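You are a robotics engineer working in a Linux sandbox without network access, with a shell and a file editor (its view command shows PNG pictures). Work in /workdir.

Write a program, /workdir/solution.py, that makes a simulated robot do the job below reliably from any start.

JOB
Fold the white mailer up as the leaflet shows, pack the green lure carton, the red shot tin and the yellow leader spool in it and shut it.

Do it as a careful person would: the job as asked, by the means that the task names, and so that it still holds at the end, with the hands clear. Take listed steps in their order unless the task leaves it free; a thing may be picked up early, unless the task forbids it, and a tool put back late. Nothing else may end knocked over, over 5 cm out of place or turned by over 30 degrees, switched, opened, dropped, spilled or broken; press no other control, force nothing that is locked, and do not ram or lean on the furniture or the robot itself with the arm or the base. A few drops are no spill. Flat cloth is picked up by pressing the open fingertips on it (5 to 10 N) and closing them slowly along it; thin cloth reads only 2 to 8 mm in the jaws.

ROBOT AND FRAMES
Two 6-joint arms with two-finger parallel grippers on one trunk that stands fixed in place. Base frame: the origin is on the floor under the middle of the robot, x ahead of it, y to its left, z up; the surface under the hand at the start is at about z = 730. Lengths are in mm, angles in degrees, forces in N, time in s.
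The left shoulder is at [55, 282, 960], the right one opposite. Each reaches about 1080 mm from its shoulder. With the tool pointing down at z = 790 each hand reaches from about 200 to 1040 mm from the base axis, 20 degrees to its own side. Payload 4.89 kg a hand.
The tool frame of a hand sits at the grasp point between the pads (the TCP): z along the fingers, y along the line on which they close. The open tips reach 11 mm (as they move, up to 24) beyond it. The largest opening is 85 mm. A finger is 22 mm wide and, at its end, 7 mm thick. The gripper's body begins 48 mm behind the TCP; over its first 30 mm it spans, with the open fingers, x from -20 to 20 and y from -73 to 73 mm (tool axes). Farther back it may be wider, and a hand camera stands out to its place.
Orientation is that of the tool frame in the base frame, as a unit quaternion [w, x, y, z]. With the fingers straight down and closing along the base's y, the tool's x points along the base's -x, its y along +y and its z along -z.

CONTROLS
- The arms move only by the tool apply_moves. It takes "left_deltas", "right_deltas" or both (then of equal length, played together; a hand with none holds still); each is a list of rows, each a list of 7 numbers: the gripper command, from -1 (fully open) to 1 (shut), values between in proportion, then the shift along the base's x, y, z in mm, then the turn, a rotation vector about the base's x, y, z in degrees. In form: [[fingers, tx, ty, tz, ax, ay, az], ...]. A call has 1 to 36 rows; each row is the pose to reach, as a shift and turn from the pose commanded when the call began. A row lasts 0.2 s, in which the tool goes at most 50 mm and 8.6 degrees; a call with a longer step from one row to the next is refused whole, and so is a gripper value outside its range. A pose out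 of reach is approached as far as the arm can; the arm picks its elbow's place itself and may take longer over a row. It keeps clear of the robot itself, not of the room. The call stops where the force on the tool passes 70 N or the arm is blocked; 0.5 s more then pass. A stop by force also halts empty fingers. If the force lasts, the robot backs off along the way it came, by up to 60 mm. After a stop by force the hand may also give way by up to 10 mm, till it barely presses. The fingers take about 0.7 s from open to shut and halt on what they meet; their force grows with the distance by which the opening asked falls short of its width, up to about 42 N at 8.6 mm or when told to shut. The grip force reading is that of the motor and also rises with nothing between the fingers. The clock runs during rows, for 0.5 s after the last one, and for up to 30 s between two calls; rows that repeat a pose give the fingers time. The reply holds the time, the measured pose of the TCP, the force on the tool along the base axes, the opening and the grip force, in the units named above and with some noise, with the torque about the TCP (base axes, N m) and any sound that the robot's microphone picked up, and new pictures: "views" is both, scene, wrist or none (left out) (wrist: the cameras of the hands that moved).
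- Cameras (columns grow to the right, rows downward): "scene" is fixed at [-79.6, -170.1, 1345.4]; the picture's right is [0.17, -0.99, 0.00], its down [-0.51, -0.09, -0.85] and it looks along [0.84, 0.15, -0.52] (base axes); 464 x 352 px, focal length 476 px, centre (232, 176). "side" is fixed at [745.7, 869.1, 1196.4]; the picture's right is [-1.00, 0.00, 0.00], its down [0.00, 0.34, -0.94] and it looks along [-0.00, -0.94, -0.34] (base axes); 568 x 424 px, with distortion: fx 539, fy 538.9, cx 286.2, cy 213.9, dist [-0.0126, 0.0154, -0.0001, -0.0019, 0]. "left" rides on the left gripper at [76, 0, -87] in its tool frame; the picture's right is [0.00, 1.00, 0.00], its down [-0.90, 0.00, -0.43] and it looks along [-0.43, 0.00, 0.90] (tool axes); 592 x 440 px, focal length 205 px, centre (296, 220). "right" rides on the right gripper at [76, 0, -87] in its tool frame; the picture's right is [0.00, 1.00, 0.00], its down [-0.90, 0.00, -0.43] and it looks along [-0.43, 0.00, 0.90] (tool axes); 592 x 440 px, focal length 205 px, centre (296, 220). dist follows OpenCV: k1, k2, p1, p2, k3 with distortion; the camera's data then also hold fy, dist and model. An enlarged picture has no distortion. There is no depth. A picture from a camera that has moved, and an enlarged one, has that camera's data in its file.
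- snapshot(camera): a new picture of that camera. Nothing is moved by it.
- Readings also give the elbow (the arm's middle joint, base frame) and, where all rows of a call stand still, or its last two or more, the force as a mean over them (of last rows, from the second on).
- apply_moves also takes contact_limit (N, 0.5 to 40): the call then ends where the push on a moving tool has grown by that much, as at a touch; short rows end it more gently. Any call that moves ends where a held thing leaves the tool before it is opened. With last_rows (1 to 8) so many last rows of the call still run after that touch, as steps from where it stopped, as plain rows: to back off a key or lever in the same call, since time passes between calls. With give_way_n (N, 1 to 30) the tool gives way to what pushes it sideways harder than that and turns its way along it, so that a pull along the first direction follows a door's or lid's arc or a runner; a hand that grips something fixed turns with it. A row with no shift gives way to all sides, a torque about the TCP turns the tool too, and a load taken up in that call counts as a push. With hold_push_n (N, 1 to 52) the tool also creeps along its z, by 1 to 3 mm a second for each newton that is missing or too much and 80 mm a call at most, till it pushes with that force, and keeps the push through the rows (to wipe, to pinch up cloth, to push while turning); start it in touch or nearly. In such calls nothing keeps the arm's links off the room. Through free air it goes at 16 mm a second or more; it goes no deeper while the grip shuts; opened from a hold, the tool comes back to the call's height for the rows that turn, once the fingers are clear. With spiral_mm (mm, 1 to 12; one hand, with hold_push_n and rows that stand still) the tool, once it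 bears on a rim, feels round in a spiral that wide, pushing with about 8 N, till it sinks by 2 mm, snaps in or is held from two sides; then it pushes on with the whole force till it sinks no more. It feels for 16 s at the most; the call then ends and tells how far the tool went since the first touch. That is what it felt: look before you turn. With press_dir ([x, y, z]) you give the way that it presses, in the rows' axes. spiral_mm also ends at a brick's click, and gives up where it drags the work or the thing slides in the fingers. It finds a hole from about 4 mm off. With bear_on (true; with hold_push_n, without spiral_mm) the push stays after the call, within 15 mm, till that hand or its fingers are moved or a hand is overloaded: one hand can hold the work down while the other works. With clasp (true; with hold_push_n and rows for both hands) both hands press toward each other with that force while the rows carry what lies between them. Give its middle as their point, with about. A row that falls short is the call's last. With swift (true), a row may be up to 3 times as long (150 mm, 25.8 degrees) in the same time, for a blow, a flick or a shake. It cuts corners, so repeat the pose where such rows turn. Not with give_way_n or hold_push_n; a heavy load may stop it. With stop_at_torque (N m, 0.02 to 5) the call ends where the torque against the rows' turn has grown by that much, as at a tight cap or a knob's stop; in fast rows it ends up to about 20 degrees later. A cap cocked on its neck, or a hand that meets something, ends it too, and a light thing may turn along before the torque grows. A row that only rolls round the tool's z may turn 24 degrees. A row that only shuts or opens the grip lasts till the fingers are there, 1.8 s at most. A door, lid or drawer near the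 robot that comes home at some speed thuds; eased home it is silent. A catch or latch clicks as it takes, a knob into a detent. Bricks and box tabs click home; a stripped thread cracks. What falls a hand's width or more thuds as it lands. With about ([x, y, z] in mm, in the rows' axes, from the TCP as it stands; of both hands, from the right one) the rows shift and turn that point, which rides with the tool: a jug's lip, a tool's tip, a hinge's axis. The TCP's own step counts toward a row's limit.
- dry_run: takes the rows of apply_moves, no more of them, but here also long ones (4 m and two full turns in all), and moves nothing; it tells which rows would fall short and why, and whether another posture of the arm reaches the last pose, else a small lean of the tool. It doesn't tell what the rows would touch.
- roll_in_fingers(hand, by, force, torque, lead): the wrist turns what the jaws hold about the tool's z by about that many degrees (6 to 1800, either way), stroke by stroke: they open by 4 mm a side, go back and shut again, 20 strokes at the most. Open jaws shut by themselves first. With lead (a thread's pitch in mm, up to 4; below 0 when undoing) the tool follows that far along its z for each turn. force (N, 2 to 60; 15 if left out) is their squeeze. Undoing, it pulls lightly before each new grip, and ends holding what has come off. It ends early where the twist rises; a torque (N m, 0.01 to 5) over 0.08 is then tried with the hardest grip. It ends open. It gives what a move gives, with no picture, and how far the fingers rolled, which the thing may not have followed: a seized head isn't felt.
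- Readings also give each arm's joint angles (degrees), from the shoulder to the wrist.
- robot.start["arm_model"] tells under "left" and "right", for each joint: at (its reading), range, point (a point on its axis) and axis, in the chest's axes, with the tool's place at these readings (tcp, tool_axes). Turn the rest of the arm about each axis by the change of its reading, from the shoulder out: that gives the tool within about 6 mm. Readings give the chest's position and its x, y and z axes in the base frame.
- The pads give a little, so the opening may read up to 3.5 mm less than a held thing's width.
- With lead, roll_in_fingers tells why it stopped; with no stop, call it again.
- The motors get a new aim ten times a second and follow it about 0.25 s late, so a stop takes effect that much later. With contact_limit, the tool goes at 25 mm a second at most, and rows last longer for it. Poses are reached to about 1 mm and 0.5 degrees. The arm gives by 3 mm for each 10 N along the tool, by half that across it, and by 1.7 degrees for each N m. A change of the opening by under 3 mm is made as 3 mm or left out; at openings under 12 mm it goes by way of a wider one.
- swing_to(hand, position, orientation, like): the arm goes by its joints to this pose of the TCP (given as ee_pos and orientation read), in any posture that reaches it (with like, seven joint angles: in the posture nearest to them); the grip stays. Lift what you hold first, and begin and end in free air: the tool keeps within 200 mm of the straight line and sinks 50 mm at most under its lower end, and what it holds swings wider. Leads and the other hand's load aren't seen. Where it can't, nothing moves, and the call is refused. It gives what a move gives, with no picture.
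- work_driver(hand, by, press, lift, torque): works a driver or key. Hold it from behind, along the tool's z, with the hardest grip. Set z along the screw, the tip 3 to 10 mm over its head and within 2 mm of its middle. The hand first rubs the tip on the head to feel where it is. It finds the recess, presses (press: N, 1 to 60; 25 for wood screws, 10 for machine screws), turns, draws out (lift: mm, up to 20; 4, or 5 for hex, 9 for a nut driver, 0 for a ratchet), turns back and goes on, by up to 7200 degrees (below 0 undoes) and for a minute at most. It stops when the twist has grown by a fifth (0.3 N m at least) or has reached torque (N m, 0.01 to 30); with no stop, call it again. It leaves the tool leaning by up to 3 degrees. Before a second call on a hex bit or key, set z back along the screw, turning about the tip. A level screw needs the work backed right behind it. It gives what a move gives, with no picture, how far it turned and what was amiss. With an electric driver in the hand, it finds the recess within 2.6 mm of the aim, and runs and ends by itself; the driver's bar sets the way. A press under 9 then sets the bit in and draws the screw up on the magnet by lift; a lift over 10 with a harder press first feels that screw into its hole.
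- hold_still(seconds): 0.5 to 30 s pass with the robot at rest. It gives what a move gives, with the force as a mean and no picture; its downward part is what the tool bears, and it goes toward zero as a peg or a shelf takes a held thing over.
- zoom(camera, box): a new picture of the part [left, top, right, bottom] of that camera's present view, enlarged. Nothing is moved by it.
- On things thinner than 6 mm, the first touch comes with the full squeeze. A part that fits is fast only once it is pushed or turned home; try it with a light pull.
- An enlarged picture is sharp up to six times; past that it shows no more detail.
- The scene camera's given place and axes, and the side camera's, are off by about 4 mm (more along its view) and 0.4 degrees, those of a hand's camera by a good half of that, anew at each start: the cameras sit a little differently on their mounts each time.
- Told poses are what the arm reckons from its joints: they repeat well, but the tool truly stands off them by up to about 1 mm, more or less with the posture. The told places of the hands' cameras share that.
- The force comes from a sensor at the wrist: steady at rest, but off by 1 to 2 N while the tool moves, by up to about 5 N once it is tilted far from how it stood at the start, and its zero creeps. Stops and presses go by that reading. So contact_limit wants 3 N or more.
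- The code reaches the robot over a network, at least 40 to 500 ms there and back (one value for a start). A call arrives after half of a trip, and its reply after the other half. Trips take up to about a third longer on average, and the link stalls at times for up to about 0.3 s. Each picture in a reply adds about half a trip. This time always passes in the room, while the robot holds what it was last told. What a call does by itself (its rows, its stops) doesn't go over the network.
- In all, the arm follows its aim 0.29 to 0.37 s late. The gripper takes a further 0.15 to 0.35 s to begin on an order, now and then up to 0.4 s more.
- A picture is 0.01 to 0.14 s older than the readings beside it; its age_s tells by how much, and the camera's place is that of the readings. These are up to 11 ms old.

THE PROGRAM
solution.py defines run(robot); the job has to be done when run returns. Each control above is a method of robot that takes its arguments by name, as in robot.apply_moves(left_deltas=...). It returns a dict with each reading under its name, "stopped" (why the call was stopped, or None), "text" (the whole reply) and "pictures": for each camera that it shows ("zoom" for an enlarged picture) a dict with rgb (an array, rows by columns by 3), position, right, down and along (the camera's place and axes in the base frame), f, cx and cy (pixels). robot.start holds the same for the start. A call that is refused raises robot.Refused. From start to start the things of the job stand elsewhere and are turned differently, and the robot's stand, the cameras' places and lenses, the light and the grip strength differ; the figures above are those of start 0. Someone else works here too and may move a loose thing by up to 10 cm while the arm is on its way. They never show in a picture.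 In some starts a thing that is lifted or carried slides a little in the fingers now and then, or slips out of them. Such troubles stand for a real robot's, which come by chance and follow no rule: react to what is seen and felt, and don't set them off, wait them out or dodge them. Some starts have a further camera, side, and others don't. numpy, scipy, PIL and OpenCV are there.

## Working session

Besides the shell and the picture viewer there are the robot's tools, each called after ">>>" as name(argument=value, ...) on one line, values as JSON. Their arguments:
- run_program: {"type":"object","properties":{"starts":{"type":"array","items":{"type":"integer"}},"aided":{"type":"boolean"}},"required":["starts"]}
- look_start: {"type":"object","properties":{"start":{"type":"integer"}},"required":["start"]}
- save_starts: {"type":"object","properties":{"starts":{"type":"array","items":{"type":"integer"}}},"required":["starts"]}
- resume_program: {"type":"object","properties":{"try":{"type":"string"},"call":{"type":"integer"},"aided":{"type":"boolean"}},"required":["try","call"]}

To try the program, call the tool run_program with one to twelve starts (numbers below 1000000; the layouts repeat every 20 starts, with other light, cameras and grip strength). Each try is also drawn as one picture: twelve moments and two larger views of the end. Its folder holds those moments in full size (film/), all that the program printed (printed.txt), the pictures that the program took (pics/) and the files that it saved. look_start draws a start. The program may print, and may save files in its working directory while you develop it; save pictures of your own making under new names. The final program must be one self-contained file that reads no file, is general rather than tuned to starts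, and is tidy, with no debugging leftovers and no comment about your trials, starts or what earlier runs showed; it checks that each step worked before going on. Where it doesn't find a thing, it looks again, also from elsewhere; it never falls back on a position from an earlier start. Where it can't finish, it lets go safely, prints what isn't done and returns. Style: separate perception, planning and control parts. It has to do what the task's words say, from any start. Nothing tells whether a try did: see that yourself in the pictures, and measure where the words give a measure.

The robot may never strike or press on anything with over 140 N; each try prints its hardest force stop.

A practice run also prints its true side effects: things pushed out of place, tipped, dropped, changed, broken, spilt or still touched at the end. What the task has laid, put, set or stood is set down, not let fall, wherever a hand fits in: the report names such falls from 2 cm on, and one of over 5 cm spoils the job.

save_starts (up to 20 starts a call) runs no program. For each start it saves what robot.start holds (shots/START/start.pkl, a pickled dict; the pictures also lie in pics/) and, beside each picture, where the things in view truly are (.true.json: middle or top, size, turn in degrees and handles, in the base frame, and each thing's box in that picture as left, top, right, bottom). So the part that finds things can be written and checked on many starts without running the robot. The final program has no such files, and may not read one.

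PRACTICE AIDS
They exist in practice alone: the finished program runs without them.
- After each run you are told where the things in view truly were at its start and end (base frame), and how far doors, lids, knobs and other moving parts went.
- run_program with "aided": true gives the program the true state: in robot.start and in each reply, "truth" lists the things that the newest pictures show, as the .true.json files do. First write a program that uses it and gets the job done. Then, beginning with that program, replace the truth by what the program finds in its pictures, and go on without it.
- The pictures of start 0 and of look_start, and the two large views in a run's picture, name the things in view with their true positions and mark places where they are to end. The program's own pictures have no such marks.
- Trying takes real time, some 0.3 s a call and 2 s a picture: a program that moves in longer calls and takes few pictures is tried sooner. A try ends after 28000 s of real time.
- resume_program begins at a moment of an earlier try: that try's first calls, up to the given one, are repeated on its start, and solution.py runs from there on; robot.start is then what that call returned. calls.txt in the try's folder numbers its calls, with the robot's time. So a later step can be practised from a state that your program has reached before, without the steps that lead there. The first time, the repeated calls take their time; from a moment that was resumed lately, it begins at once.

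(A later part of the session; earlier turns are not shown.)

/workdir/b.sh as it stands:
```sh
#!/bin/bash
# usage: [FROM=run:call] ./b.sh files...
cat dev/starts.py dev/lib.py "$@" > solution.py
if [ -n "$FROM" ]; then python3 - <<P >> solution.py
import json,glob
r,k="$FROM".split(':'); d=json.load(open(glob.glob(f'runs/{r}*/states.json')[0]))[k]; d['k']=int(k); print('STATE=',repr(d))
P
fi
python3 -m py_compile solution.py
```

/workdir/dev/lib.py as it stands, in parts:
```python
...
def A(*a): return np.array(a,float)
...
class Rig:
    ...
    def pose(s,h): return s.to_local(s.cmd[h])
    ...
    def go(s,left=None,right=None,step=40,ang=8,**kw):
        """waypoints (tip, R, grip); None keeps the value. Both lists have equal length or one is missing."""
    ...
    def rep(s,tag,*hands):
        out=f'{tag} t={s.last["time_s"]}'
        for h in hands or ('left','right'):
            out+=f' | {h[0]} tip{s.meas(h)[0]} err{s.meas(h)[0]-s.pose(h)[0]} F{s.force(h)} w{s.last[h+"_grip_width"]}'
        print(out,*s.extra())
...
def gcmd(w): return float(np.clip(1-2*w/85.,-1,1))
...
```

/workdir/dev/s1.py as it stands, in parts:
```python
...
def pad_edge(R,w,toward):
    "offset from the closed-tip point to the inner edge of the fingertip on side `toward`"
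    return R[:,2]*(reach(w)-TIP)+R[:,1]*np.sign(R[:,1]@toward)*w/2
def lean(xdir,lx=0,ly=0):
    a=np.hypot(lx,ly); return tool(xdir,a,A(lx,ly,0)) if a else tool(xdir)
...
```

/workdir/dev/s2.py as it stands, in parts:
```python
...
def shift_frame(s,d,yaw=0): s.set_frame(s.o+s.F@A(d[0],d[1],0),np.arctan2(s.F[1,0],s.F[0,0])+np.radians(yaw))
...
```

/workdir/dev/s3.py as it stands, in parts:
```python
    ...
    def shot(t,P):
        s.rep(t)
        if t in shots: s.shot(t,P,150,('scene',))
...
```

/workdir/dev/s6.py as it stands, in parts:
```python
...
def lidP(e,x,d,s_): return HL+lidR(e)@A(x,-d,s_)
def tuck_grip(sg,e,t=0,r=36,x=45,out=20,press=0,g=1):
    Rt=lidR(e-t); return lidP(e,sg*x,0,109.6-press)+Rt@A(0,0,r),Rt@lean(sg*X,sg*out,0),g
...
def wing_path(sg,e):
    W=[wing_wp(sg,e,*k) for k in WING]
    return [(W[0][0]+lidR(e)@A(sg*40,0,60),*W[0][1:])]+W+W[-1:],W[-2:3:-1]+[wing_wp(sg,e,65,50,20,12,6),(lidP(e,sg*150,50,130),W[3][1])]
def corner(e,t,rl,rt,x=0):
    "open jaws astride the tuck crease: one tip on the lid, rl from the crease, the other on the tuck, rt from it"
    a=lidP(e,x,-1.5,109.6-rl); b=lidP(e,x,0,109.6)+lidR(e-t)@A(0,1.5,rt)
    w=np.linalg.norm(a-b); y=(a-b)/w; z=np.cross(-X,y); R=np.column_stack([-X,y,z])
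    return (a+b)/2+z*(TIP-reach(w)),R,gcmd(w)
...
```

```bash
cd /workdir
cat > dev/e1.py <<'E'
def main(s):
    def st(t,P=(0,20,110),cams=('scene',),r=190,**kw):
        s.go(**kw); s.rep(t); s.shot(t,P,r,cams)
    g=gcmd(60)
    s.go(left=(A(-170,-40,200),lean(-Y,-20,0),1),right=[(A(170,60,260),lean(X,20,15),g),tuck_grip(1,126,r=85,g=g),tuck_grip(1,126,g=g)]+[tuck_grip(1,126)]*4)
    a,b=wing_path(-1,85)
    s.go(right=[tuck_grip(1,e,press=p) for e,p in ((120,2),(110,3),(100,3),(92,3),(85,3))],step=25)
    s.go(left=a+b,step=28)
    g=gcmd(40)
    s.go(right=[tuck_grip(1,78,press=3)],left=[(A(-150,-30,230),lean(-X,-20,-12),g),tuck_grip(-1,78,r=80,g=g)],step=40)
    st('both',left=[tuck_grip(-1,78,g=g)]+[tuck_grip(-1,78)]*3+[tuck_grip(-1,78,press=3)])
    a,b=wing_path(1,78)
    s.go(right=[tuck_grip(1,78,g=g)]*3+[tuck_grip(1,78,r=80,g=g),(A(170,20,230),a[0][1],1)]+a[:3],step=40)
    st('w176',right=a[3:],step=22)
    Rb=lean(Y,0,40); gb=gcmd(70)
    st('wback',right=b+[(A(190,40,190),lean(X,10,0),gb),(A(150,150,90),Rb),(A(0,150,70),)],step=40)
    st('twist',left=[tuck_grip(-1,e,t,press=3) for e,t in ((80,12),(84,30),(90,48),(97,66),(104,84),(110,102))],step=20,cams=('scene','side'))
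    st('rel',left=[tuck_grip(-1,e,t,press=2) for e,t in ((102,84),(98,66),(98,56))]+[tuck_grip(-1,98,56,g=gcmd(30))]*3+[tuck_grip(-1,98,56,r=80,g=gcmd(30))],step=25,cams=('scene','side'))
E
FROM=037:103 ./b.sh dev/s[1-6].py dev/e1.py
```

```text
(no output)
```

>>> resume_program(try="037_start6", call=103, aided=true)

```text
start 6: the program ran to its end; ended at 265 s after 17 calls; force stops 0; side effects: none; picture: runs/039_start6/film.png
truly, at the start (base frame, mm): white mailer middle [536.0, -49.0, 731.0], turned -147.0 degrees; green lure carton middle [803.0, 215.0, 738.0], turned -46.0 degrees; white mailer inside top [538.0, -52.0, 733.0], turned -147.0 degrees; red shot tin middle [685.0, 237.0, 738.0], turned -153.0 degrees; yellow leader spool middle [613.0, 178.0, 738.0], turned 153.0 degrees; white mailer lid middle [631.0, -195.0, 731.0], turned to -0.0 degrees (shut 90.0, open 0.0); white mailer right lid wing middle [543.0, -253.0, 731.0], turned to 0.0 degrees (shut 90.0, open 0.0); white mailer back wall middle [584.0, -123.0, 731.0], turned to -0.0 degrees (shut 90.0, open 0.0); white mailer right back ear middle [487.0, -184.0, 731.0], turned to 0.0 degrees (shut 90.0, open 0.0); white mailer tuck flap middle [677.0, -265.0, 731.0], turned to -0.0 degrees (shut 90.0, open 0.0); white mailer left lid wing middle [720.0, -138.0, 731.0], turned to 0.0 degrees (shut 90.0, open 0.0); white mailer right outer wall middle [431.0, -117.0, 731.0], turned to -0.0 degrees (shut 90.0, open 0.0); white mailer left back ear middle [680.0, -59.0, 731.0], turned to 0.0 degrees (shut 90.0, open 0.0); white mailer right wall top middle [402.0, -136.0, 731.0], turned to 0.0 degrees (shut 90.0, open 0.0); white mailer right inner wall middle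 [374.0, -155.0, 731.0], turned to 0.0 degrees (shut 90.0, open 0.0); white mailer left outer wall middle [641.0, 19.0, 731.0], turned to -0.0 degrees (shut 90.0, open 0.0)
truly, at the end (base frame, mm): white mailer middle [504.0, -73.0, 731.0], turned -109.0 degrees; green lure carton middle [803.0, 215.0, 738.0], turned -46.0 degrees; white mailer inside top [508.0, -74.0, 733.0], turned -109.0 degrees; red shot tin middle [685.0, 237.0, 738.0], turned -153.0 degrees; yellow leader spool middle [608.0, 182.0, 738.0], turned 144.0 degrees; white mailer lid middle [551.0, -89.0, 849.0], turned to 4.9 degrees (shut 90.0, open 0.0); white mailer back wall middle [557.0, -91.0, 763.0], turned to 91.2 degrees (shut 90.0, open 0.0); white mailer tuck flap middle [534.0, -83.0, 928.0], turned to 20.8 degrees (shut 90.0, open 0.0); white mailer right lid wing middle [503.0, -158.0, 847.0], turned to 93.7 degrees (shut 90.0, open 0.0); white mailer right back ear middle [505.0, -168.0, 761.0], turned to 89.5 degrees (shut 90.0, open 0.0); white mailer right wall top middle [475.0, -159.0, 795.0], turned to 86.6 degrees (shut 90.0, open 0.0); white mailer right inner wall middle [477.0, -155.0, 764.0], turned to 92.7 degrees (shut 90.0, open 0.0); white mailer right outer wall middle [474.0, -162.0, 763.0], turned to 89.6 degrees (shut 90.0, open 0.0); white mailer left lid wing middle [556.0, -2.0, 847.0], turned to 85.9 degrees (shut 90.0, open 0.0); white mailer right front ear middle [446.0, -148.0, 762.0], turned to 89.5 degrees (shut 90.0, open 0.0); white mailer left wall top middle [533.0, 12.0, 795.0], turned to 89.9 degrees (shut 90.0, open 0.0)
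truly, parts that move: white mailer lid turns from 90 (shut) to 0 (open) degrees: -0 at the start, -34.3 to 27.8 on the way, 4.9 at the end; white mailer right lid wing turns from 90 (shut) to 0 (open) degrees: 0 at the start, 0 to 172 on the way, 93.7 at the end; white mailer back wall turns from 90 (shut) to 0 (open) degrees: -0 at the start, -0 to 91.2 on the way, 91.2 at the end; white mailer right back ear turns from 90 (shut) to 0 (open) degrees: 0 at the start, 0 to 89.5 on the way, 89.5 at the end; white mailer tuck flap turns from 90 (shut) to 0 (open) degrees: -0 at the start, -0 to 48 on the way, 20.8 at the end; white mailer left lid wing turns from 90 (shut) to 0 (open) degrees: 0 at the start, 0 to 86.1 on the way, 85.9 at the end; white mailer right outer wall turns from 90 (shut) to 0 (open) degrees: -0 at the start, -0 to 89.6 on the way, 89.6 at the end; white mailer left back ear turns from 90 (shut) to 0 (open) degrees: 0 at the start, 0 to 89.5 on the way, 89.5 at the end
both t=234.7 | l tip[-44.6  29.2 206.5] err[0.4 0.2 2.6] F[ 1.4 -4.2  7.8] w2.8 | r tip[ 45.   28.8 207.6] err[-0.  -0.2  3.6] F[-0.9  0.7  5.5] w3.2
    both M[-1.4 -2.   3. ] yaw-0 tilt2 LBE=90 LIW=89 LLW=86 LOW=90 LWT=90 Lid=10 RIW=93 RLW=1 ROW=90 RWT=87 TF=2
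w176 t=244.4 | l tip[-45.5  29.9 206.2] err[-0.5  1.   2.3] F[-0.9 -0.   4.4] w3.2 | r tip[ 42.7  32.  122.5] err[-0.1 -0.9  0.1] F[ 0.7 -3.8 -0.7] w0.0
    w176 M[-1.6  1.6  2. ] yaw1 tilt0 BW=91 FW=90 LLW=86 Lid=10 RBE=90 RFE=90 RIW=93 RLW=172 ROW=90 RWT=87 TF=2
wback t=253.7 | l tip[-45.1  28.8 206. ] err[-0.1 -0.2  2. ] F[ 0.  -1.2  4.9] w2.8 | r tip[  0.1 149.5  69.9] err[ 0.1 -0.5 -0.1] F[0.3 0.3 0.5] w70.5
    wback M[-1.   0.8  2. ] yaw-0 tilt0 BW=91 FW=90 LBE=90 LIW=89 LLW=86 LWT=90 Lid=10 RBE=90 RFE=90 RIW=93 RLW=94 ROW=90 RWT=87 TF=1
twist t=257.9 | l tip[-44.8  58.8 170. ] err[ 0.2 -0.6  0.3] F[-2.4 -4.4  4.8] w3.2 | r tip[  0.5 150.2  70.4] err[0.5 0.2 0.4] F[0.6 2.  1.5] w70.5
    twist M[ -1.5 103.    5. ] yaw-0 tilt4 BW=91 LBE=90 LIW=89 LLW=86 LWT=90 Lid=28 RBE=90 RIW=93 RLW=94 RWT=87 TF=48
rel t=262.9 | l tip[-45.   14.5 226.2] err[-0.   0.1 -0.4] F[-1.  -2.1  3.6] w30.0 | r tip[  0.3 149.7  70. ] err[ 0.3 -0.3 -0. ] F[-0.2  0.4  1.2] w70.5
    rel M[-5.8 42.2  1. ] yaw18 tilt0 BW=91 LBE=90 LLW=86 Lid=5 RBE=90 RFE=90 RIW=93 RLW=94 ROW=90 RWT=87 TF=21
```

View /workdir/runs/039_start6/sheet.jpg

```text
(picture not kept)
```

```bash
cd /workdir
cat >> dev/s6.py <<'E'
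def astride(e,t,rl=26,rt=32,lo=0):
    p,R,g=corner(e,t,rl,rt); w=(1-g)*42.5; l=np.degrees(np.arctan2(R[1,2],-R[2,2]))
    if l<lo:
        b=p+pad_edge(R,w,-Y); R=lean(-X,0,-lo); w=min(w,38); p=b-pad_edge(R,w,-Y)
    return p,R,gcmd(w)
def lid_push(e,l,w,rl=26):
    R=lean(-X,0,-l); return lidP(e,0,-1.5,109.6-rl)-pad_edge(R,w,Y),R,gcmd(w)
E
cat > dev/e1.py <<'E'
def main(s):
    def st(t,P=(0,20,110),cams=('scene',),r=190,**kw):
        s.go(**kw); s.rep(t); s.shot(t,P,r,cams)
    a,b=wing_path(-1,85)
    s.go(left=a+a[-1:]*2+b,step=28)
    g=gcmd(40)
    s.go(right=[tuck_grip(1,78,press=3)],left=[(A(-150,-30,230),lean(-X,-20,-12),g),tuck_grip(-1,78,r=80,g=g)],step=40)
    s.go(left=[tuck_grip(-1,78,g=g)]+[tuck_grip(-1,78)]*3+[tuck_grip(-1,78,press=3)])
    a,b=wing_path(1,78)
    s.go(right=[tuck_grip(1,78,g=g)]*3+[tuck_grip(1,78,r=80,g=g),(A(170,20,230),a[0][1],1)]+a[:3],step=40)
    s.go(right=a[3:]+a[-1:]*2+b,step=25)
    Rb=lean(Y,0,42); gb=gcmd(70)
    st('stop',right=[(A(190,40,190),lean(X,10,0),gb),(A(150,130,80),Rb),(A(0,110,60),),(A(0,64,36),)],step=40,cams=('side',))
    st('twist',left=[tuck_grip(-1,e,t,press=2) for e,t in ((80,12),(84,30),(90,48),(97,66),(104,84),(110,103),(110,103),(110,103))],step=20,cams=('scene','side'))
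    st('rel',left=[tuck_grip(-1,e,t,press=0) for e,t in ((100,92),(85,76),(70,62),(58,52),(58,52),(70,56),(80,56))]+[tuck_grip(-1,80,56,g=gcmd(30))]*3+[tuck_grip(-1,80,56,r=80,g=gcmd(30))],step=25,cams=('side',))
    p,R,g=astride(80,56)
    st('on',left=[(A(-40,-70,250),R,g),(p+Z*30,),(p,)],cams=('side',))
    st('45',left=[astride(*k) for k in ((74,75),(65,92),(55,104),(45,110))],step=12,cams=('scene','side'))
    st('24',left=[astride(*k) for k in ((35,113),(24,111))],step=12,cams=('side',),P=(0,0,70),r=150)
    st('0',left=[lid_push(22,20,48),lid_push(16,10,54),lid_push(8,5,54),lid_push(0,0,54),lid_push(-2,0,54),lid_push(-2,0,54)],step=10,cams=('side',),P=(0,0,70),r=150)
    st('off',left=[(s.pose('left')[0]+Z*80,)],right=[(A(0,110,60),)],cams=('scene','side'),P=(0,0,70),r=150)
E
head -106 runs/039*/calls.txt | tail -4; FROM=039:105 ./b.sh dev/s[1-6].py dev/e1.py
```

```text
103 211.0 s apply_moves
104 218.1 s apply_moves
105 220.6 s apply_moves
106 227.1 s apply_moves
```

>>> resume_program(try="039_start6", call=105, aided=true)

```text
start 6: the program ran to its end; ended at 288 s after 25 calls; force stops 0; side effects: none; picture: runs/040_start6/film.png
truly, at the start (base frame, mm): white mailer middle [536.0, -49.0, 731.0], turned -147.0 degrees; green lure carton middle [803.0, 215.0, 738.0], turned -46.0 degrees; white mailer inside top [538.0, -52.0, 733.0], turned -147.0 degrees; red shot tin middle [685.0, 237.0, 738.0], turned -153.0 degrees; yellow leader spool middle [613.0, 178.0, 738.0], turned 153.0 degrees; white mailer lid middle [631.0, -195.0, 731.0], turned to -0.0 degrees (shut 90.0, open 0.0); white mailer right lid wing middle [543.0, -253.0, 731.0], turned to 0.0 degrees (shut 90.0, open 0.0); white mailer back wall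 middle [584.0, -123.0, 731.0], turned to -0.0 degrees (shut 90.0, open 0.0); white mailer right back ear middle [487.0, -184.0, 731.0], turned to 0.0 degrees (shut 90.0, open 0.0); white mailer tuck flap middle [677.0, -265.0, 731.0], turned to -0.0 degrees (shut 90.0, open 0.0); white mailer left lid wing middle [720.0, -138.0, 731.0], turned to 0.0 degrees (shut 90.0, open 0.0); white mailer right outer wall middle [431.0, -117.0, 731.0], turned to -0.0 degrees (shut 90.0, open 0.0); white mailer left back ear middle [680.0, -59.0, 731.0], turned to 0.0 degrees (shut 90.0, open 0.0); white mailer right wall top middle [402.0, -136.0, 731.0], turned to 0.0 degrees (shut 90.0, open 0.0); white mailer right inner wall middle [374.0, -155.0, 731.0], turned to 0.0 degrees (shut 90.0, open 0.0); white mailer left outer wall middle [641.0, 19.0, 731.0], turned to -0.0 degrees (shut 90.0, open 0.0)
truly, at the end (base frame, mm): white mailer middle [464.0, -48.0, 731.0], turned -127.0 degrees; green lure carton middle [803.0, 215.0, 738.0], turned -46.0 degrees; white mailer inside top [467.0, -50.0, 733.0], turned -127.0 degrees; red shot tin middle [685.0, 237.0, 738.0], turned -153.0 degrees; yellow leader spool middle [608.0, 182.0, 738.0], turned 144.0 degrees; white mailer tuck flap middle [418.0, -13.0, 860.0], turned to 48.2 degrees (shut 90.0, open 0.0); white mailer lid middle [474.0, -55.0, 829.0], turned to 49.4 degrees (shut 90.0, open 0.0); white mailer back wall middle [509.0, -81.0, 763.0], turned to 91.2 degrees (shut 90.0, open 0.0); white mailer right lid wing middle [412.0, -112.0, 812.0], turned to 88.1 degrees (shut 90.0, open 0.0); white mailer left lid wing middle [512.0, 20.0, 812.0], turned to 88.2 degrees (shut 90.0, open 0.0); white mailer front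 wall middle [419.0, -14.0, 763.0], turned to 91.0 degrees (shut 90.0, open 0.0); white mailer right wall top middle [410.0, -120.0, 795.0], turned to 86.6 degrees (shut 90.0, open 0.0); white mailer right back ear middle [434.0, -138.0, 761.0], turned to 89.5 degrees (shut 90.0, open 0.0); white mailer left wall top middle [518.0, 24.0, 795.0], turned to 89.9 degrees (shut 90.0, open 0.0); white mailer right inner wall middle [412.0, -117.0, 764.0], turned to 92.8 degrees (shut 90.0, open 0.0); white mailer left front ear middle [493.0, 43.0, 761.0], turned to 89.5 degrees (shut 90.0, open 0.0)
truly, parts that move: white mailer lid turns from 90 (shut) to 0 (open) degrees: -0 at the start, -34.3 to 86.4 on the way, 49.4 at the end; white mailer right lid wing turns from 90 (shut) to 0 (open) degrees: 0 at the start, 0 to 88.9 on the way, 88.1 at the end; white mailer back wall turns from 90 (shut) to 0 (open) degrees: -0 at the start, -0 to 91.2 on the way, 91.2 at the end; white mailer right back ear turns from 90 (shut) to 0 (open) degrees: 0 at the start, 0 to 89.5 on the way, 89.5 at the end; white mailer tuck flap turns from 90 (shut) to 0 (open) degrees: -0 at the start, -0 to 103.5 on the way, 48.2 at the end; white mailer left lid wing turns from 90 (shut) to 0 (open) degrees: 0 at the start, 0 to 88.9 on the way, 88.2 at the end; white mailer right outer wall turns from 90 (shut) to 0 (open) degrees: -0 at the start, -0 to 89.6 on the way, 89.6 at the end; white mailer left back ear turns from 90 (shut) to 0 (open) degrees: 0 at the start, 0 to 89.5 on the way, 89.5 at the end
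stop t=253.4 | l tip[-44.8  29.3 206.4] err[0.2 0.3 2.4] F[ 0.1 -1.8  6.3] w2.8 | r tip[ 0.3 63.9 35.7] err[ 0.3 -0.1 -0.3] F[-0.1  0.8  1. ] w70.5
    stop M[-1.4  3.   2. ] yaw-0 tilt0 BW=91 LBE=90 LIW=89 LLW=88 LWT=90 Lid=11 RBE=90 RIW=93 RLW=87 RWT=87 TF=1
twist t=258.2 | l tip[-45.3  60.3 172.2] err[-0.3  0.6  2.2] F[-0.9 -2.8 10.2] w2.8 | r tip[ 0.3 64.2 35.9] err[ 0.3  0.2 -0.1] F[-0.3  1.2  1.1] w70.5
    twist M[-2.  -1.2  7. ] yaw-0 tilt6 BW=90 LBE=90 LIW=89 LLW=88 LWT=90 Lid=-13 RBE=90 RIW=93 RLW=87 RWT=87 TF=102
rel t=264.7 | l tip[-44.5 -33.3 204.8] err[ 0.5  0.2 -0.1] F[-1.1 -2.3  3.6] w30.0 | r tip[ 0.2 64.3 35.8] err[ 0.2  0.3 -0.2] F[-0.1  0.5  1.3] w70.5
    rel M[-2.   3.8  1. ] yaw-0 tilt0 BW=91 LBE=90 LIW=89 LLW=88 LWT=90 Lid=5 RBE=90 RIW=93 RLW=87 RWT=87 TF=56
on t=269.3 | l tip[  0.2  29.9 186.4] err[ 0.2 -0.   0.8] F[ 0.8 -0.7  1.1] w38.0 | r tip[ 0.4 64.3 35.9] err[ 0.4  0.3 -0.1] F[0.3 0.4 0.8] w70.5
    on M[-2.   3.8  1. ] yaw-0 tilt0 BW=91 LBE=90 LIW=89 LLW=88 LWT=90 Lid=8 RBE=90 RIW=93 RLW=87 RWT=87 TF=62
   LEFT TOOL row 9 stopped in row 9 (left hand): the held thing left the tool; the commanded pose is now the measured one
45 t=275.2 | l tip[ -0.1 -16.8 119.4] err[-0.1 -0.5  1.2] F[ 0.4 -2.9  4.8] w36.5 | r tip[ 0.3 64.5 36.1] err[0.3 0.5 0.1] F[-0.   1.2  0.7] w70.5
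    45 M[-1.8  5.2  1. ] yaw-0 tilt0 BW=91 FW=90 LBE=90 LIW=89 LLW=88 Lid=44 RBE=90 RIW=93 RLW=88 RWT=87 TF=103
24 t=279.3 | l tip[  0.2 -31.9  88.1] err[ 0.2 -1.6  0.3] F[-1.9 -7.8  6.3] w37.2 | r tip[ 0.3 66.5 36.4] err[0.3 2.5 0.4] F[-0.3  7.3 -0.1] w70.5
    24 M[-2.2  7.4  1. ] yaw-0 tilt0 BW=91 FW=91 LBE=90 LIW=89 LLW=88 LWT=90 Lid=65 RBE=90 RIW=93 RLW=88 RWT=87 TF=97
0 t=283.6 | l tip[ -0.  -49.2  63.6] err[-0.   2.8  4.3] F[ 0.4  1.6 11. ] w55.5 | r tip[ 0.5 64.1 36.3] err[0.5 0.1 0.3] F[0.1 0.2 1.1] w70.5
    0 M[-2.8  3.2  1. ] yaw-0 tilt0 BW=91 FW=91 LBE=90 LLW=89 LWT=90 Lid=86 RBE=90 RFE=90 RIW=93 RLW=89 RWT=87 TF=48
off t=286.0 | l tip[  0.1 -51.9 139.8] err[0.1 0.1 0.5] F[-0.3 -0.1 -0.2] w54.0 | r tip[  0.9 110.3  59.6] err[ 0.9  0.3 -0.4] F[-0.2  0.5  1.2] w70.5
    off M[-1.8 -4.8  1. ] yaw-0 tilt0 BW=91 FW=91 LBE=90 LLW=88 LWT=90 Lid=49 RBE=90 RFE=90 RLW=88 RWT=87 TF=48
```

View /workdir/runs/040_start6/sheet.jpg

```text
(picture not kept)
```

```bash
cd /workdir
cat > dev/e1.py <<'E'
def main(s):
    def st(t,P=(0,20,110),cams=('scene',),r=190,**kw):
        s.go(**kw); s.rep(t); s.shot(t,P,r,cams)
    shift_frame(s,(-2,5))
    st('45',left=[astride(*k) for k in ((74,75),(65,92),(55,108),(45,118),(45,118))],step=12,cams=('side',))
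    st('24',left=[astride(*k) for k in ((35,120),(24,116))],step=12,cams=('side',),P=(0,0,70),r=150)
    st('0',left=[lid_push(22,20,48),lid_push(16,10,54),lid_push(8,5,54),lid_push(0,0,54),lid_push(-2,0,54),lid_push(-2,0,54)],step=10,cams=('side',),P=(0,0,70),r=150)
    st('off',left=[(s.pose('left')[0]+Z*80,)],right=[(A(0,110,60),)],cams=('scene','side'),P=(0,0,70),r=150)
    s.last=s.robot.hold_still(seconds=5); s.shot('5s',(0,0,70),150,('side',))
E
tail -16 runs/040*/calls.txt | head -8
```

```text
115 259.5 s zoom
116 264.7 s apply_moves
117 265.3 s zoom
118 269.3 s apply_moves
119 269.9 s zoom
120 273.8 s apply_moves
121 275.2 s apply_moves
122 275.7 s zoom
```

```bash
cd /workdir && FROM=040:118 ./b.sh dev/s[1-6].py dev/e1.py
```

```text
(no output)
```

>>> resume_program(try="040_start6", call=118, aided=true)

```text
start 6: the program ran to its end; ended at 291 s after 11 calls; force stops 0; side effects: none; picture: runs/041_start6/film.png
truly, at the start (base frame, mm): white mailer middle [536.0, -49.0, 731.0], turned -147.0 degrees; green lure carton middle [803.0, 215.0, 738.0], turned -46.0 degrees; white mailer inside top [538.0, -52.0, 733.0], turned -147.0 degrees; red shot tin middle [685.0, 237.0, 738.0], turned -153.0 degrees; yellow leader spool middle [613.0, 178.0, 738.0], turned 153.0 degrees; white mailer lid middle [631.0, -195.0, 731.0], turned to -0.0 degrees (shut 90.0, open 0.0); white mailer right lid wing middle [543.0, -253.0, 731.0], turned to 0.0 degrees (shut 90.0, open 0.0); white mailer back wall middle [584.0, -123.0, 731.0], turned to -0.0 degrees (shut 90.0, open 0.0); white mailer right back ear middle [487.0, -184.0, 731.0], turned to 0.0 degrees (shut 90.0, open 0.0); white mailer tuck flap middle [677.0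, -265.0, 731.0], turned to -0.0 degrees (shut 90.0, open 0.0); white mailer left lid wing middle [720.0, -138.0, 731.0], turned to 0.0 degrees (shut 90.0, open 0.0); white mailer right outer wall middle [431.0, -117.0, 731.0], turned to -0.0 degrees (shut 90.0, open 0.0); white mailer left back ear middle [680.0, -59.0, 731.0], turned to 0.0 degrees (shut 90.0, open 0.0); white mailer right wall top middle [402.0, -136.0, 731.0], turned to 0.0 degrees (shut 90.0, open 0.0); white mailer right inner wall middle [374.0, -155.0, 731.0], turned to 0.0 degrees (shut 90.0, open 0.0); white mailer left outer wall middle [641.0, 19.0, 731.0], turned to -0.0 degrees (shut 90.0, open 0.0)
truly, at the end (base frame, mm): white mailer middle [470.0, -51.0, 731.0], turned -127.0 degrees; green lure carton middle [803.0, 215.0, 738.0], turned -46.0 degrees; white mailer inside top [473.0, -54.0, 733.0], turned -127.0 degrees; red shot tin middle [685.0, 237.0, 738.0], turned -153.0 degrees; yellow leader spool middle [608.0, 182.0, 738.0], turned 144.0 degrees; white mailer back wall middle [514.0, -85.0, 763.0], turned to 91.2 degrees (shut 90.0, open 0.0); white mailer lid middle [470.0, -52.0, 793.0], turned to 90.5 degrees (shut 90.0, open 0.0); white mailer tuck flap middle [426.0, -19.0, 763.0], turned to 89.1 degrees (shut 90.0, open 0.0); white mailer front wall middle [424.0, -17.0, 763.0], turned to 89.2 degrees (shut 90.0, open 0.0); white mailer right back ear middle [441.0, -142.0, 761.0], turned to 89.5 degrees (shut 90.0, open 0.0); white mailer right wall top middle [416.0, -124.0, 795.0], turned to 86.6 degrees (shut 90.0, open 0.0); white mailer left wall top middle [524.0, 21.0, 795.0], turned to 89.9 degrees (shut 90.0, open 0.0); white mailer right lid wing middle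 [421.0, -118.0, 770.0], turned to 89.0 degrees (shut 90.0, open 0.0); white mailer left lid wing middle [519.0, 14.0, 770.0], turned to 89.0 degrees (shut 90.0, open 0.0); white mailer left front ear middle [498.0, 40.0, 762.0], turned to 89.5 degrees (shut 90.0, open 0.0); white mailer right inner wall middle [418.0, -121.0, 764.0], turned to 92.8 degrees (shut 90.0, open 0.0)
truly, parts that move: white mailer lid turns from 90 (shut) to 0 (open) degrees: -0 at the start, -34.3 to 90.5 on the way, 90.5 at the end; white mailer right lid wing turns from 90 (shut) to 0 (open) degrees: 0 at the start, 0 to 89 on the way, 89 at the end; white mailer back wall turns from 90 (shut) to 0 (open) degrees: -0 at the start, -0 to 91.2 on the way, 91.2 at the end; white mailer right back ear turns from 90 (shut) to 0 (open) degrees: 0 at the start, 0 to 89.5 on the way, 89.5 at the end; white mailer tuck flap turns from 90 (shut) to 0 (open) degrees: -0 at the start, -0 to 120.2 on the way, 89.1 at the end; white mailer left lid wing turns from 90 (shut) to 0 (open) degrees: 0 at the start, 0 to 89 on the way, 89 at the end; white mailer right outer wall turns from 90 (shut) to 0 (open) degrees: -0 at the start, -0 to 89.6 on the way, 89.6 at the end; white mailer left back ear turns from 90 (shut) to 0 (open) degrees: 0 at the start, 0 to 89.5 on the way, 89.5 at the end
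45 t=272.7 | l tip[ -0.1 -14.4 119.4] err[-0.1 -0.1  1.7] F[-1.3 -3.1  5.5] w32.0 | r tip[ 2.4 59.  36. ] err[0.4 0.  0. ] F[0.2 1.3 0.8] w70.5
    45 M[-0.6 -0.4  1. ] yaw-0 tilt0 BW=91 FW=90 LBE=90 LIW=89 LLW=88 Lid=41 RBE=90 RIW=93 RLW=88 RWT=87 TF=120
24 t=276.0 | l tip[  0.  -29.9  89. ] err[ 0.  -0.8  1. ] F[-2.5 -2.9  6.8] w33.5 | r tip[ 2.4 59.1 35.9] err[ 0.4  0.1 -0.1] F[-0.1  1.6  0.7] w70.5
    24 M[-0.6 -0.4  1. ] yaw-0 tilt0 BW=91 FW=90 LBE=90 LIW=89 LLW=88 LWT=90 Lid=63 RBE=90 RIW=93 RLW=88 RWT=87 TF=118
0 t=280.1 | l tip[ -0.  -52.   59.9] err[-0.  -0.   0.6] F[-0.5 -0.2  2.2] w54.0 | r tip[ 2.5 58.9 35.9] err[ 0.5 -0.1 -0.1] F[-0.   0.5  0.9] w70.5
    0 M[-1.  -3.2  1. ] yaw-0 tilt0 BW=91 FW=89 LBE=90 LFE=90 LLW=89 LWT=90 Lid=90 RBE=90 RFE=90 RIW=93 RLW=89 RWT=87 TF=89
off t=282.5 | l tip[ -0.1 -51.5 139.3] err[-0.1  0.5 -0. ] F[-0.2 -0.2 -0.1] w53.5 | r tip[  0.7 110.1  60.1] err[0.7 0.1 0.1] F[0.7 0.6 0.8] w70.5
    off M[-1.  -3.2  1. ] yaw-0 tilt0 BW=91 FW=89 LBE=90 LLW=89 LWT=90 Lid=90 RBE=90 RFE=90 RLW=89 RWT=87 TF=89
    5s M[-1.  -3.2  1. ] yaw-0 tilt0 BW=91 FW=89 LBE=90 LLW=89 LWT=90 Lid=90 RBE=90 RFE=90 RLW=89 RWT=87 TF=89
```

View /workdir/runs/041_start6/sheet.jpg

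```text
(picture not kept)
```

```bash
cd /workdir
cp dev/e1.py dev/e_close.py; cat tmp/lay.py; python3 tmp/lay.py
```

```text
import sys; sys.path.insert(0,'tmp'); from common import *
import pickle
np.set_printoptions(precision=0,suppress=True,linewidth=200)
for i in range(20):
    T=all_truth(i); o,th=frame_from_truth(T); R=np.array([[np.cos(th),-np.sin(th)],[np.sin(th),np.cos(th)]])
    L=lambda p:R.T@(np.array(p[:2])-o); d={t['name']:t for t in T}
    st=pickle.load(open(f'shots/{i}/start.pkl','rb')); c=st['chest position']
    lb,rb=L([60,420]),L([60,-420]); lf=d.get('leaflet')
    it=lambda n:(np.r_[L(d[n]['centre']),(d[n]['yaw']-np.degrees(th)+90)%180-90] if n in d else None)
    print(i,o,round(np.degrees(th)),'L',lb,round(np.hypot(*lb)),'R',rb,round(np.hypot(*rb)),'leaf',it('leaflet'),'C',it('green lure carton'),'T',it('red shot tin'),'S',L(d['yellow leader spool']['centre']),'side' in st['pictures'])
0 [ 574. -135.] -149 L [ 156. -740.] 756 R [587. -19.] 587 leaf None C [-325.   14.    1.] T [-346.  -99.  -29.] S [-463.  -49.] True
1 [ 588. -100.] -142 L [  96. -734.] 741 R [613. -72.] 617 leaf None C [-301.  -49.  -86.] T [-396.  -97.   78.] S [-534.  -99.] True
2 [ 551. -189.] -144 L [  37. -782.] 783 R [ 532. -104.] 542 leaf None C [-482.  -27.   71.] T [-358.  -76.  -30.] S [-295.   25.] True
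3 [ 522. -180.] -141 L [ -12. -757.] 757 R [ 511. -100.] 521 leaf None C [-302.   45.   71.] T [-447.   15.   37.] S [-332.  -81.] True
4 [ 490. -194.] -138 L [ -87. -744.] 749 R [ 472. -117.] 486 leaf [-308.  376.    3.] C [-262.  -97.  -49.] T [-427.  -28.  -13.] S [-460. -148.] True
5 [672. -99.] -139 L [ 128. -792.] 802 R [ 674. -154.] 691 leaf None C [-277.   44.  -83.] T [-352.   88.   16.] S [-411.   -2.] True
6 [536. -49.] -147 L [ 143. -653.] 668 R [601.  51.] 604 leaf None C [-368.  -76.  -79.] T [-281. -159.   -6.] S [-188. -148.] True
7 [ 621. -210.] -138 L [  -5. -844.] 844 R [ 557. -220.] 599 leaf None C [-328.  -71.   70.] T [-483.  -94.  -79.] S [-223. -143.] True
8 [ 605. -201.] -134 L [ -61. -824.] 826 R [ 538. -236.] 588 leaf None C [-515.  -23.  -47.] T [-366.    2.   32.] S [-316.  -84.] True
9 [ 524. -110.] -129 L [-120. -694.] 704 R [ 533. -166.] 558 leaf None C [-384.   39.  -27.] T [-536.   39.   40.] S [-329.  143.] True
10 [ 560. -176.] -148 L [ 104. -771.] 778 R [553. -61.] 556 leaf None C [-207. -137.  -56.] T [-420.  -71.  -20.] S [-395. -166.] True
11 [ 608. -209.] -155 L [ 229. -802.] 834 R [585. -42.] 587 leaf None C [-245. -131.   55.] T [-372. -208.   79.] S [-428. -125.] True
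12 [ 458. -162.] -127 L [-224. -669.] 705 R [ 446. -162.] 474 leaf None C [-343.   40.  -69.] T [-284.  151.  -89.] S [-404.  165.] True
13 [610. -49.] -146 L [ 188. -698.] 723 R [663.  -5.] 663 leaf None C [-318.   57.    7.] T [-465. -100.   22.] S [-359.  -63.] True
14 [ 618. -161.] -134 L [ -24. -805.] 805 R [ 576. -216.] 615 leaf None C [-274.   -5.  -73.] T [-362.  -34.  -82.] S [-444.  -70.] True
15 [ 605. -158.] -128 L [-113. -786.] 794 R [ 544. -264.] 605 leaf None C [-321.   17.   10.] T [-460.  115.   36.] S [-446.  -27.] True
16 [ 498. -184.] -158 L [ 177. -725.] 746 R [495.  53.] 497 leaf None C [-180. -143.   27.] T [-316. -180.   74.] S [-300.  -36.] True
17 [ 523. -174.] -132 L [-136. -740.] 753 R [ 492. -182.] 524 leaf None C [-285.  110.   77.] T [-398.   91.  -59.] S [-446.    8.] True
18 [362. 234.] -104 L [-108. -338.] 355 R [ 708. -137.] 721 leaf None C [-316. -121.  -87.] T [-390.  -23.   59.] S [-393. -144.] True
19 [ 545. -108.] -129 L [-110. -708.] 717 R [ 547. -184.] 577 leaf None C [-315.   65.  -54.] T [-473.   28.   81.] S [-398.  -48.] True
```

View /workdir/tmp/o.jpg

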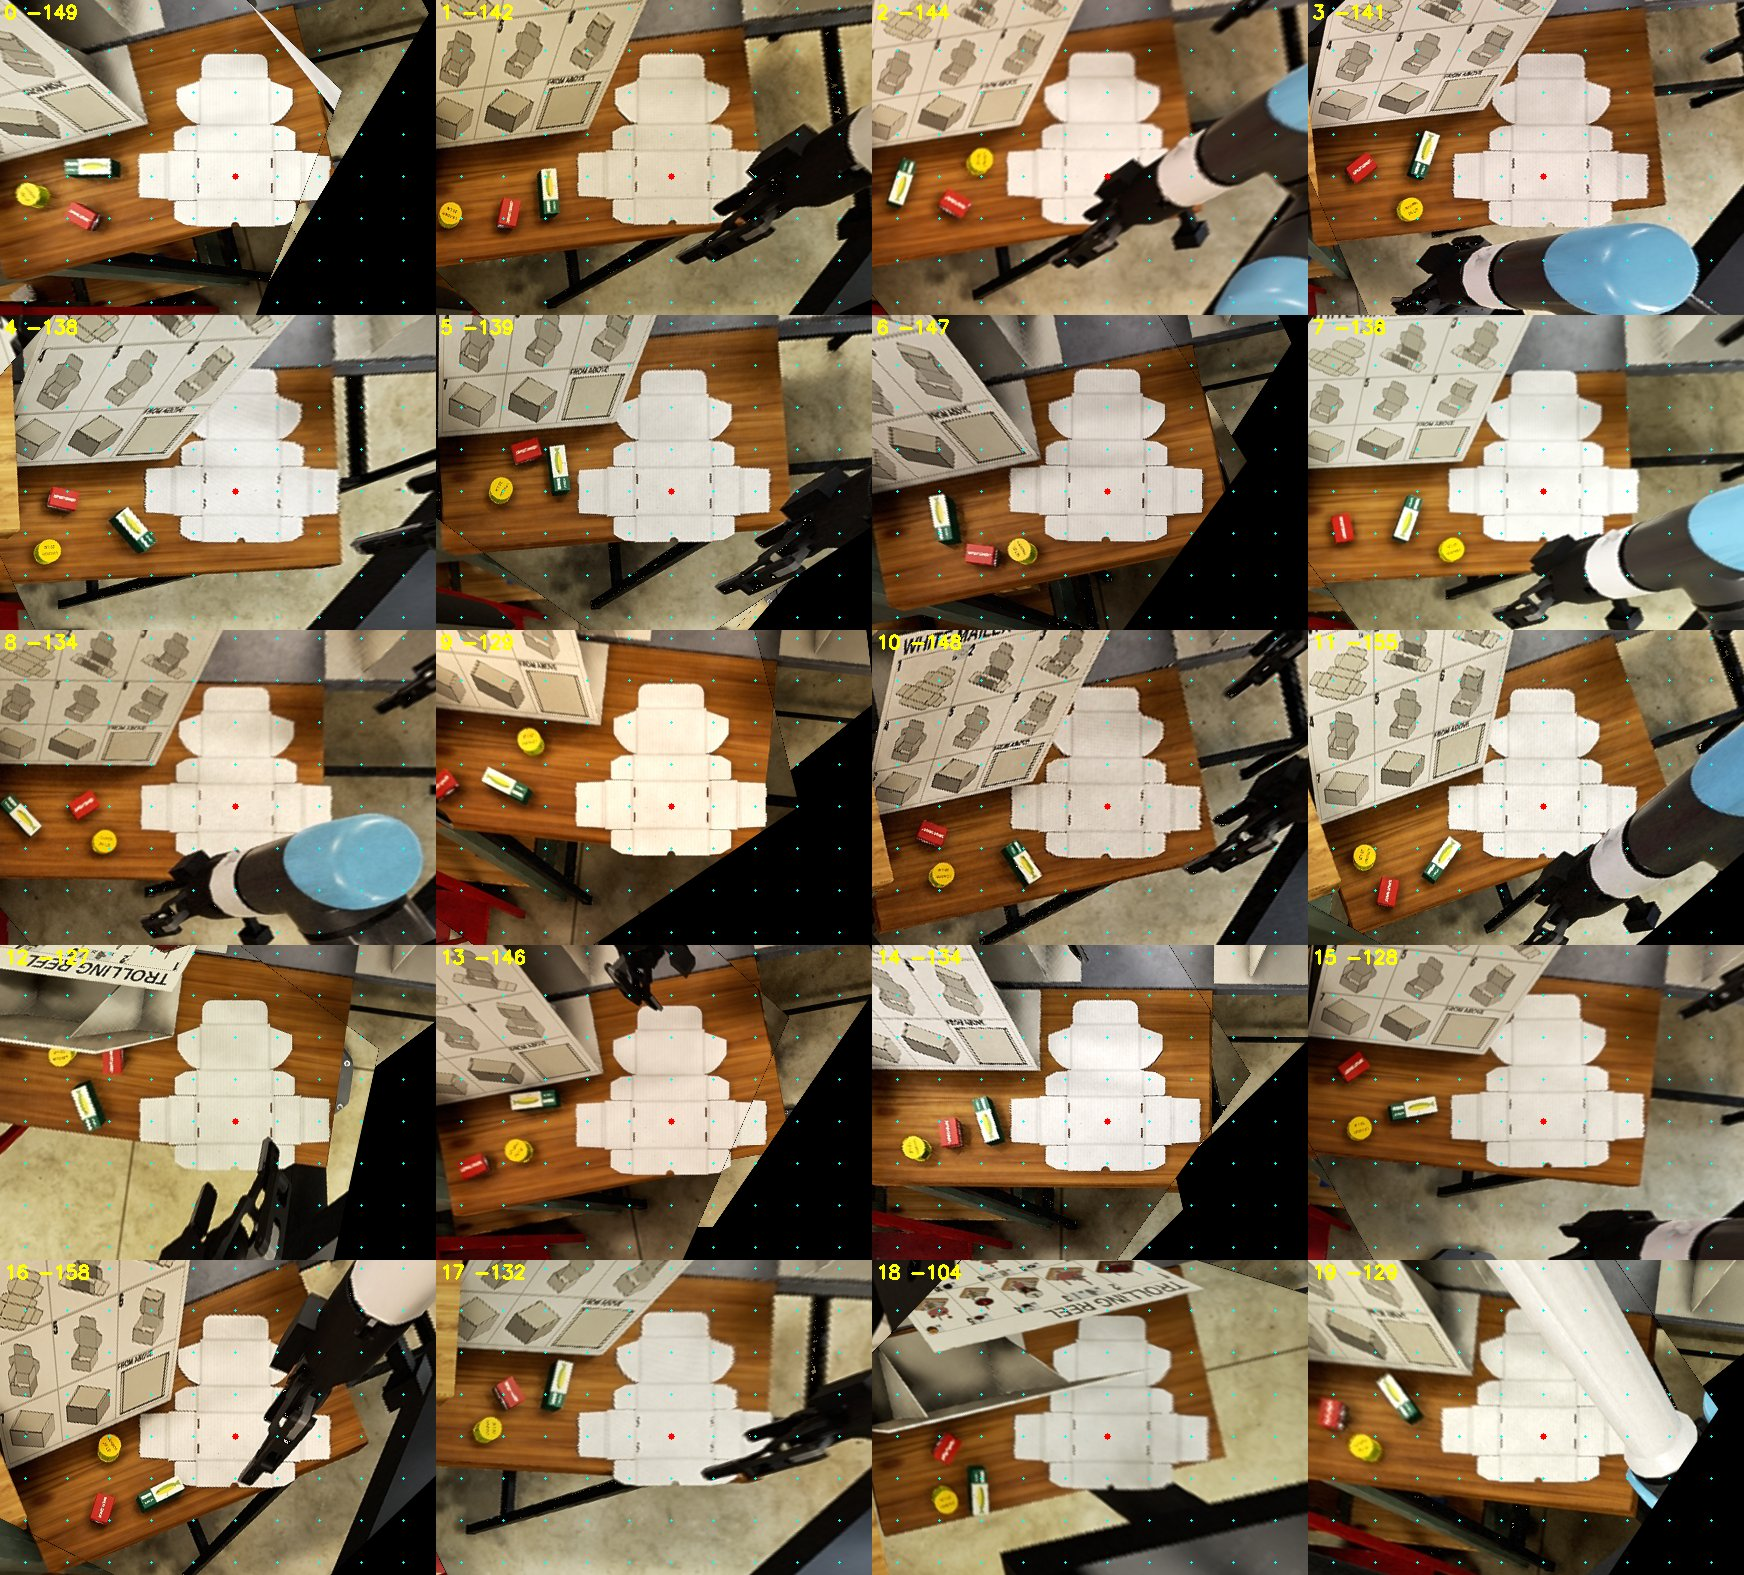

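```bash
cd /workdir && python3 - <<'E'
import pickle,numpy as np
for i in range(20):
    st=pickle.load(open(f'shots/{i}/start.pkl','rb'))
    print(i,[(k,p['rgb'].shape[:2],round(p['f']),p.get('model'),np.round(p.get('dist',[]),2).tolist()) for k,p in st['pictures'].items()],np.round(st['left_ee_pos']),np.round(st['right_ee_pos']))
print(st.keys()); print({k:v for k,v in st['pictures']['left'].items() if k!='rgb'}); print(st['arm_model']['left'])
E
```

```text
0 [('scene', (352, 464), 476, None, []), ('right', (440, 592), 205, None, []), ('left', (440, 592), 205, None, []), ('side', (424, 568), 539, 'radial', [-0.01, 0.02, -0.0, -0.0, 0.0])] [585. 267. 980.] [ 588. -341.  987.]
1 [('scene', (352, 464), 428, None, []), ('right', (440, 592), 205, None, []), ('left', (440, 592), 205, None, []), ('side', (424, 568), 480, 'radial', [-0.01, 0.02, -0.0, -0.0, 0.0])] [ 588.  284. 1010.] [ 542. -143. 1043.]
2 [('scene', (352, 464), 484, None, []), ('right', (440, 592), 205, None, []), ('left', (440, 592), 205, None, []), ('side', (424, 568), 558, 'radial', [-0.01, 0.02, -0.0, -0.0, 0.0])] [ 652.  270. 1054.] [ 629. -309.  976.]
3 [('scene', (352, 464), 440, None, []), ('right', (440, 592), 205, None, []), ('left', (440, 592), 205, None, []), ('side', (424, 568), 558, 'radial', [-0.01, 0.02, -0.0, -0.0, 0.0])] [720. 305. 972.] [ 571. -334.  971.]
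4 [('scene', (352, 464), 450, None, []), ('right', (440, 592), 205, None, []), ('left', (440, 592), 205, None, []), ('side', (424, 568), 558, 'radial', [-0.01, 0.02, -0.0, -0.0, 0.0])] [ 574.  205. 1070.] [ 670. -398.  985.]
5 [('scene', (352, 464), 475, None, []), ('right', (440, 592), 205, None, []), ('left', (440, 592), 205, None, []), ('side', (424, 568), 558, 'radial', [-0.01, 0.02, -0.0, -0.0, 0.0])] [ 562.  209. 1007.] [ 565. -214. 1070.]
6 [('scene', (352, 464), 470, None, []), ('right', (440, 592), 205, None, []), ('left', (440, 592), 205, None, []), ('side', (424, 568), 558, 'radial', [-0.01, 0.02, -0.0, -0.0, 0.0])] [ 578.  293. 1022.] [ 580. -202. 1003.]
7 [('scene', (352, 464), 440, None, []), ('right', (440, 592), 205, None, []), ('left', (440, 592), 205, None, []), ('side', (424, 568), 558, 'radial', [-0.01, 0.02, -0.0, -0.0, 0.0])] [ 631.  209. 1058.] [ 659. -333. 1063.]
8 [('scene', (352, 464), 404, None, []), ('right', (440, 592), 205, None, []), ('left', (440, 592), 205, None, []), ('side', (424, 568), 558, 'radial', [-0.01, 0.02, -0.0, -0.0, 0.0])] [ 659.  223. 1060.] [ 628. -315. 1022.]
9 [('scene', (352, 464), 460, None, []), ('right', (440, 592), 205, None, []), ('left', (440, 592), 205, None, []), ('side', (424, 568), 535, 'radial', [-0.01, 0.02, -0.0, -0.0, 0.0])] [583. 297. 968.] [ 622. -286.  980.]
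10 [('scene', (352, 464), 484, None, []), ('right', (440, 592), 205, None, []), ('left', (440, 592), 205, None, []), ('side', (424, 568), 558, 'radial', [-0.01, 0.02, -0.0, -0.0, 0.0])] [ 540.  148. 1065.] [ 588. -260.  972.]
11 [('scene', (352, 464), 449, None, []), ('right', (440, 592), 205, None, []), ('left', (440, 592), 205, None, []), ('side', (424, 568), 558, 'radial', [-0.01, 0.02, -0.0, -0.0, 0.0])] [ 622.  244. 1006.] [ 546. -352. 1010.]
12 [('scene', (352, 464), 379, None, []), ('right', (440, 592), 205, None, []), ('left', (440, 592), 205, None, []), ('side', (424, 568), 558, 'radial', [-0.01, 0.02, -0.0, -0.0, 0.0])] [ 659.  268. 1007.] [ 602. -396. 1066.]
13 [('scene', (352, 464), 458, None, []), ('right', (440, 592), 205, None, []), ('left', (440, 592), 205, None, []), ('side', (424, 568), 558, 'radial', [-0.01, 0.02, -0.0, -0.0, 0.0])] [719. 329. 996.] [ 598. -256.  983.]
14 [('scene', (352, 464), 422, None, []), ('right', (440, 592), 205, None, []), ('left', (440, 592), 205, None, []), ('side', (424, 568), 558, 'radial', [-0.01, 0.02, -0.0, -0.0, 0.0])] [ 575.  283. 1046.] [ 636. -354.  991.]
15 [('scene', (352, 464), 431, None, []), ('right', (440, 592), 205, None, []), ('left', (440, 592), 205, None, []), ('side', (424, 568), 558, 'radial', [-0.01, 0.02, -0.0, -0.0, 0.0])] [ 550.  257. 1057.] [ 669. -260.  989.]
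16 [('scene', (352, 464), 484, None, []), ('right', (440, 592), 205, None, []), ('left', (440, 592), 205, None, []), ('side', (424, 568), 558, 'radial', [-0.01, 0.02, -0.0, -0.0, 0.0])] [ 534.  168. 1052.] [ 569. -378.  993.]
17 [('scene', (352, 464), 484, None, []), ('right', (440, 592), 205, None, []), ('left', (440, 592), 205, None, []), ('side', (424, 568), 558, 'radial', [-0.01, 0.02, -0.0, -0.0, 0.0])] [588. 156. 993.] [ 611. -330. 1000.]
18 [('scene', (352, 464), 364, None, []), ('right', (440, 592), 205, None, []), ('left', (440, 592), 205, None, []), ('side', (424, 568), 464, 'radial', [-0.01, 0.02, -0.0, -0.0, 0.0])] [208. 918. 983.] [559.  44. 972.]
19 [('scene', (352, 464), 484, None, []), ('right', (440, 592), 205, None, []), ('left', (440, 592), 205, None, []), ('side', (424, 568), 558, 'radial', [-0.01, 0.02, -0.0, -0.0, 0.0])] [ 709.  365. 1017.] [ 643. -293. 1063.]
dict_keys(['stopped', 'text', 'time_s', 'left_ee_pos', 'left_orientation', 'left_wrist_force', 'left_ft_torque', 'left_grip_width', 'left_gripper_force', 'left_joint angles', 'left_elbow', 'right_ee_pos', 'right_orientation', 'right_wrist_force', 'right_ft_torque', 'right_grip_width', 'right_gripper_force', 'right_joint angles', 'right_elbow', 'chest position', 'chest axes', 'pictures', 'arm_model'])
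{'position': array([ 633.3,  364.7, 1104.9]), 'right': array([ 1.1e-03,  1.0e+00, -7.0e-04]), 'down': array([ 9.026e-01, -7.000e-04,  4.304e-01]), 'along': array([ 0.4304, -0.0012, -0.9027]), 'f': 205.2, 'cx': 296.0, 'cy': 220.0, 'age_s': 0.024}
{'at': [-7.0, 21.7, 0.0, 82.41, 104.13, 90.01, -7.03], 'range': [[-170.0, 170.0], [-95.0, 112.0], [0.0, 0.0], [2.0, 164.0], [-66.0, 273.0], [-170.0, 170.0], [-175.0, 175.0]], 'point': [[60.0, 420.0, 0.0], [76.8, 283.0, 0.0], [76.8, 283.0, 0.0], [216.8, 432.2, 394.9], [594.2, 478.6, 299.3], [609.7, 352.5, 299.3], [708.9, 364.7, 199.4]], 'axis': [[0.0, 0.0, -1.0], [-0.1219, 0.9925, 0.0], [0.0, 0.0, 0.0], [-0.1219, 0.9925, 0.0], [0.1219, -0.9925, 0.0], [0.9925, 0.1219, 0.0003], [-0.0003, -0.0003, 1.0]], 'slides': [False, False, False, False, False, False, False], 'tcp': [709.0, 364.8, 57.3], 'tool_axes': [[-1.0, 0.0004, -0.0003], [0.0004, 1.0, 0.0003], [0.0003, 0.0003, -1.0]]}
```

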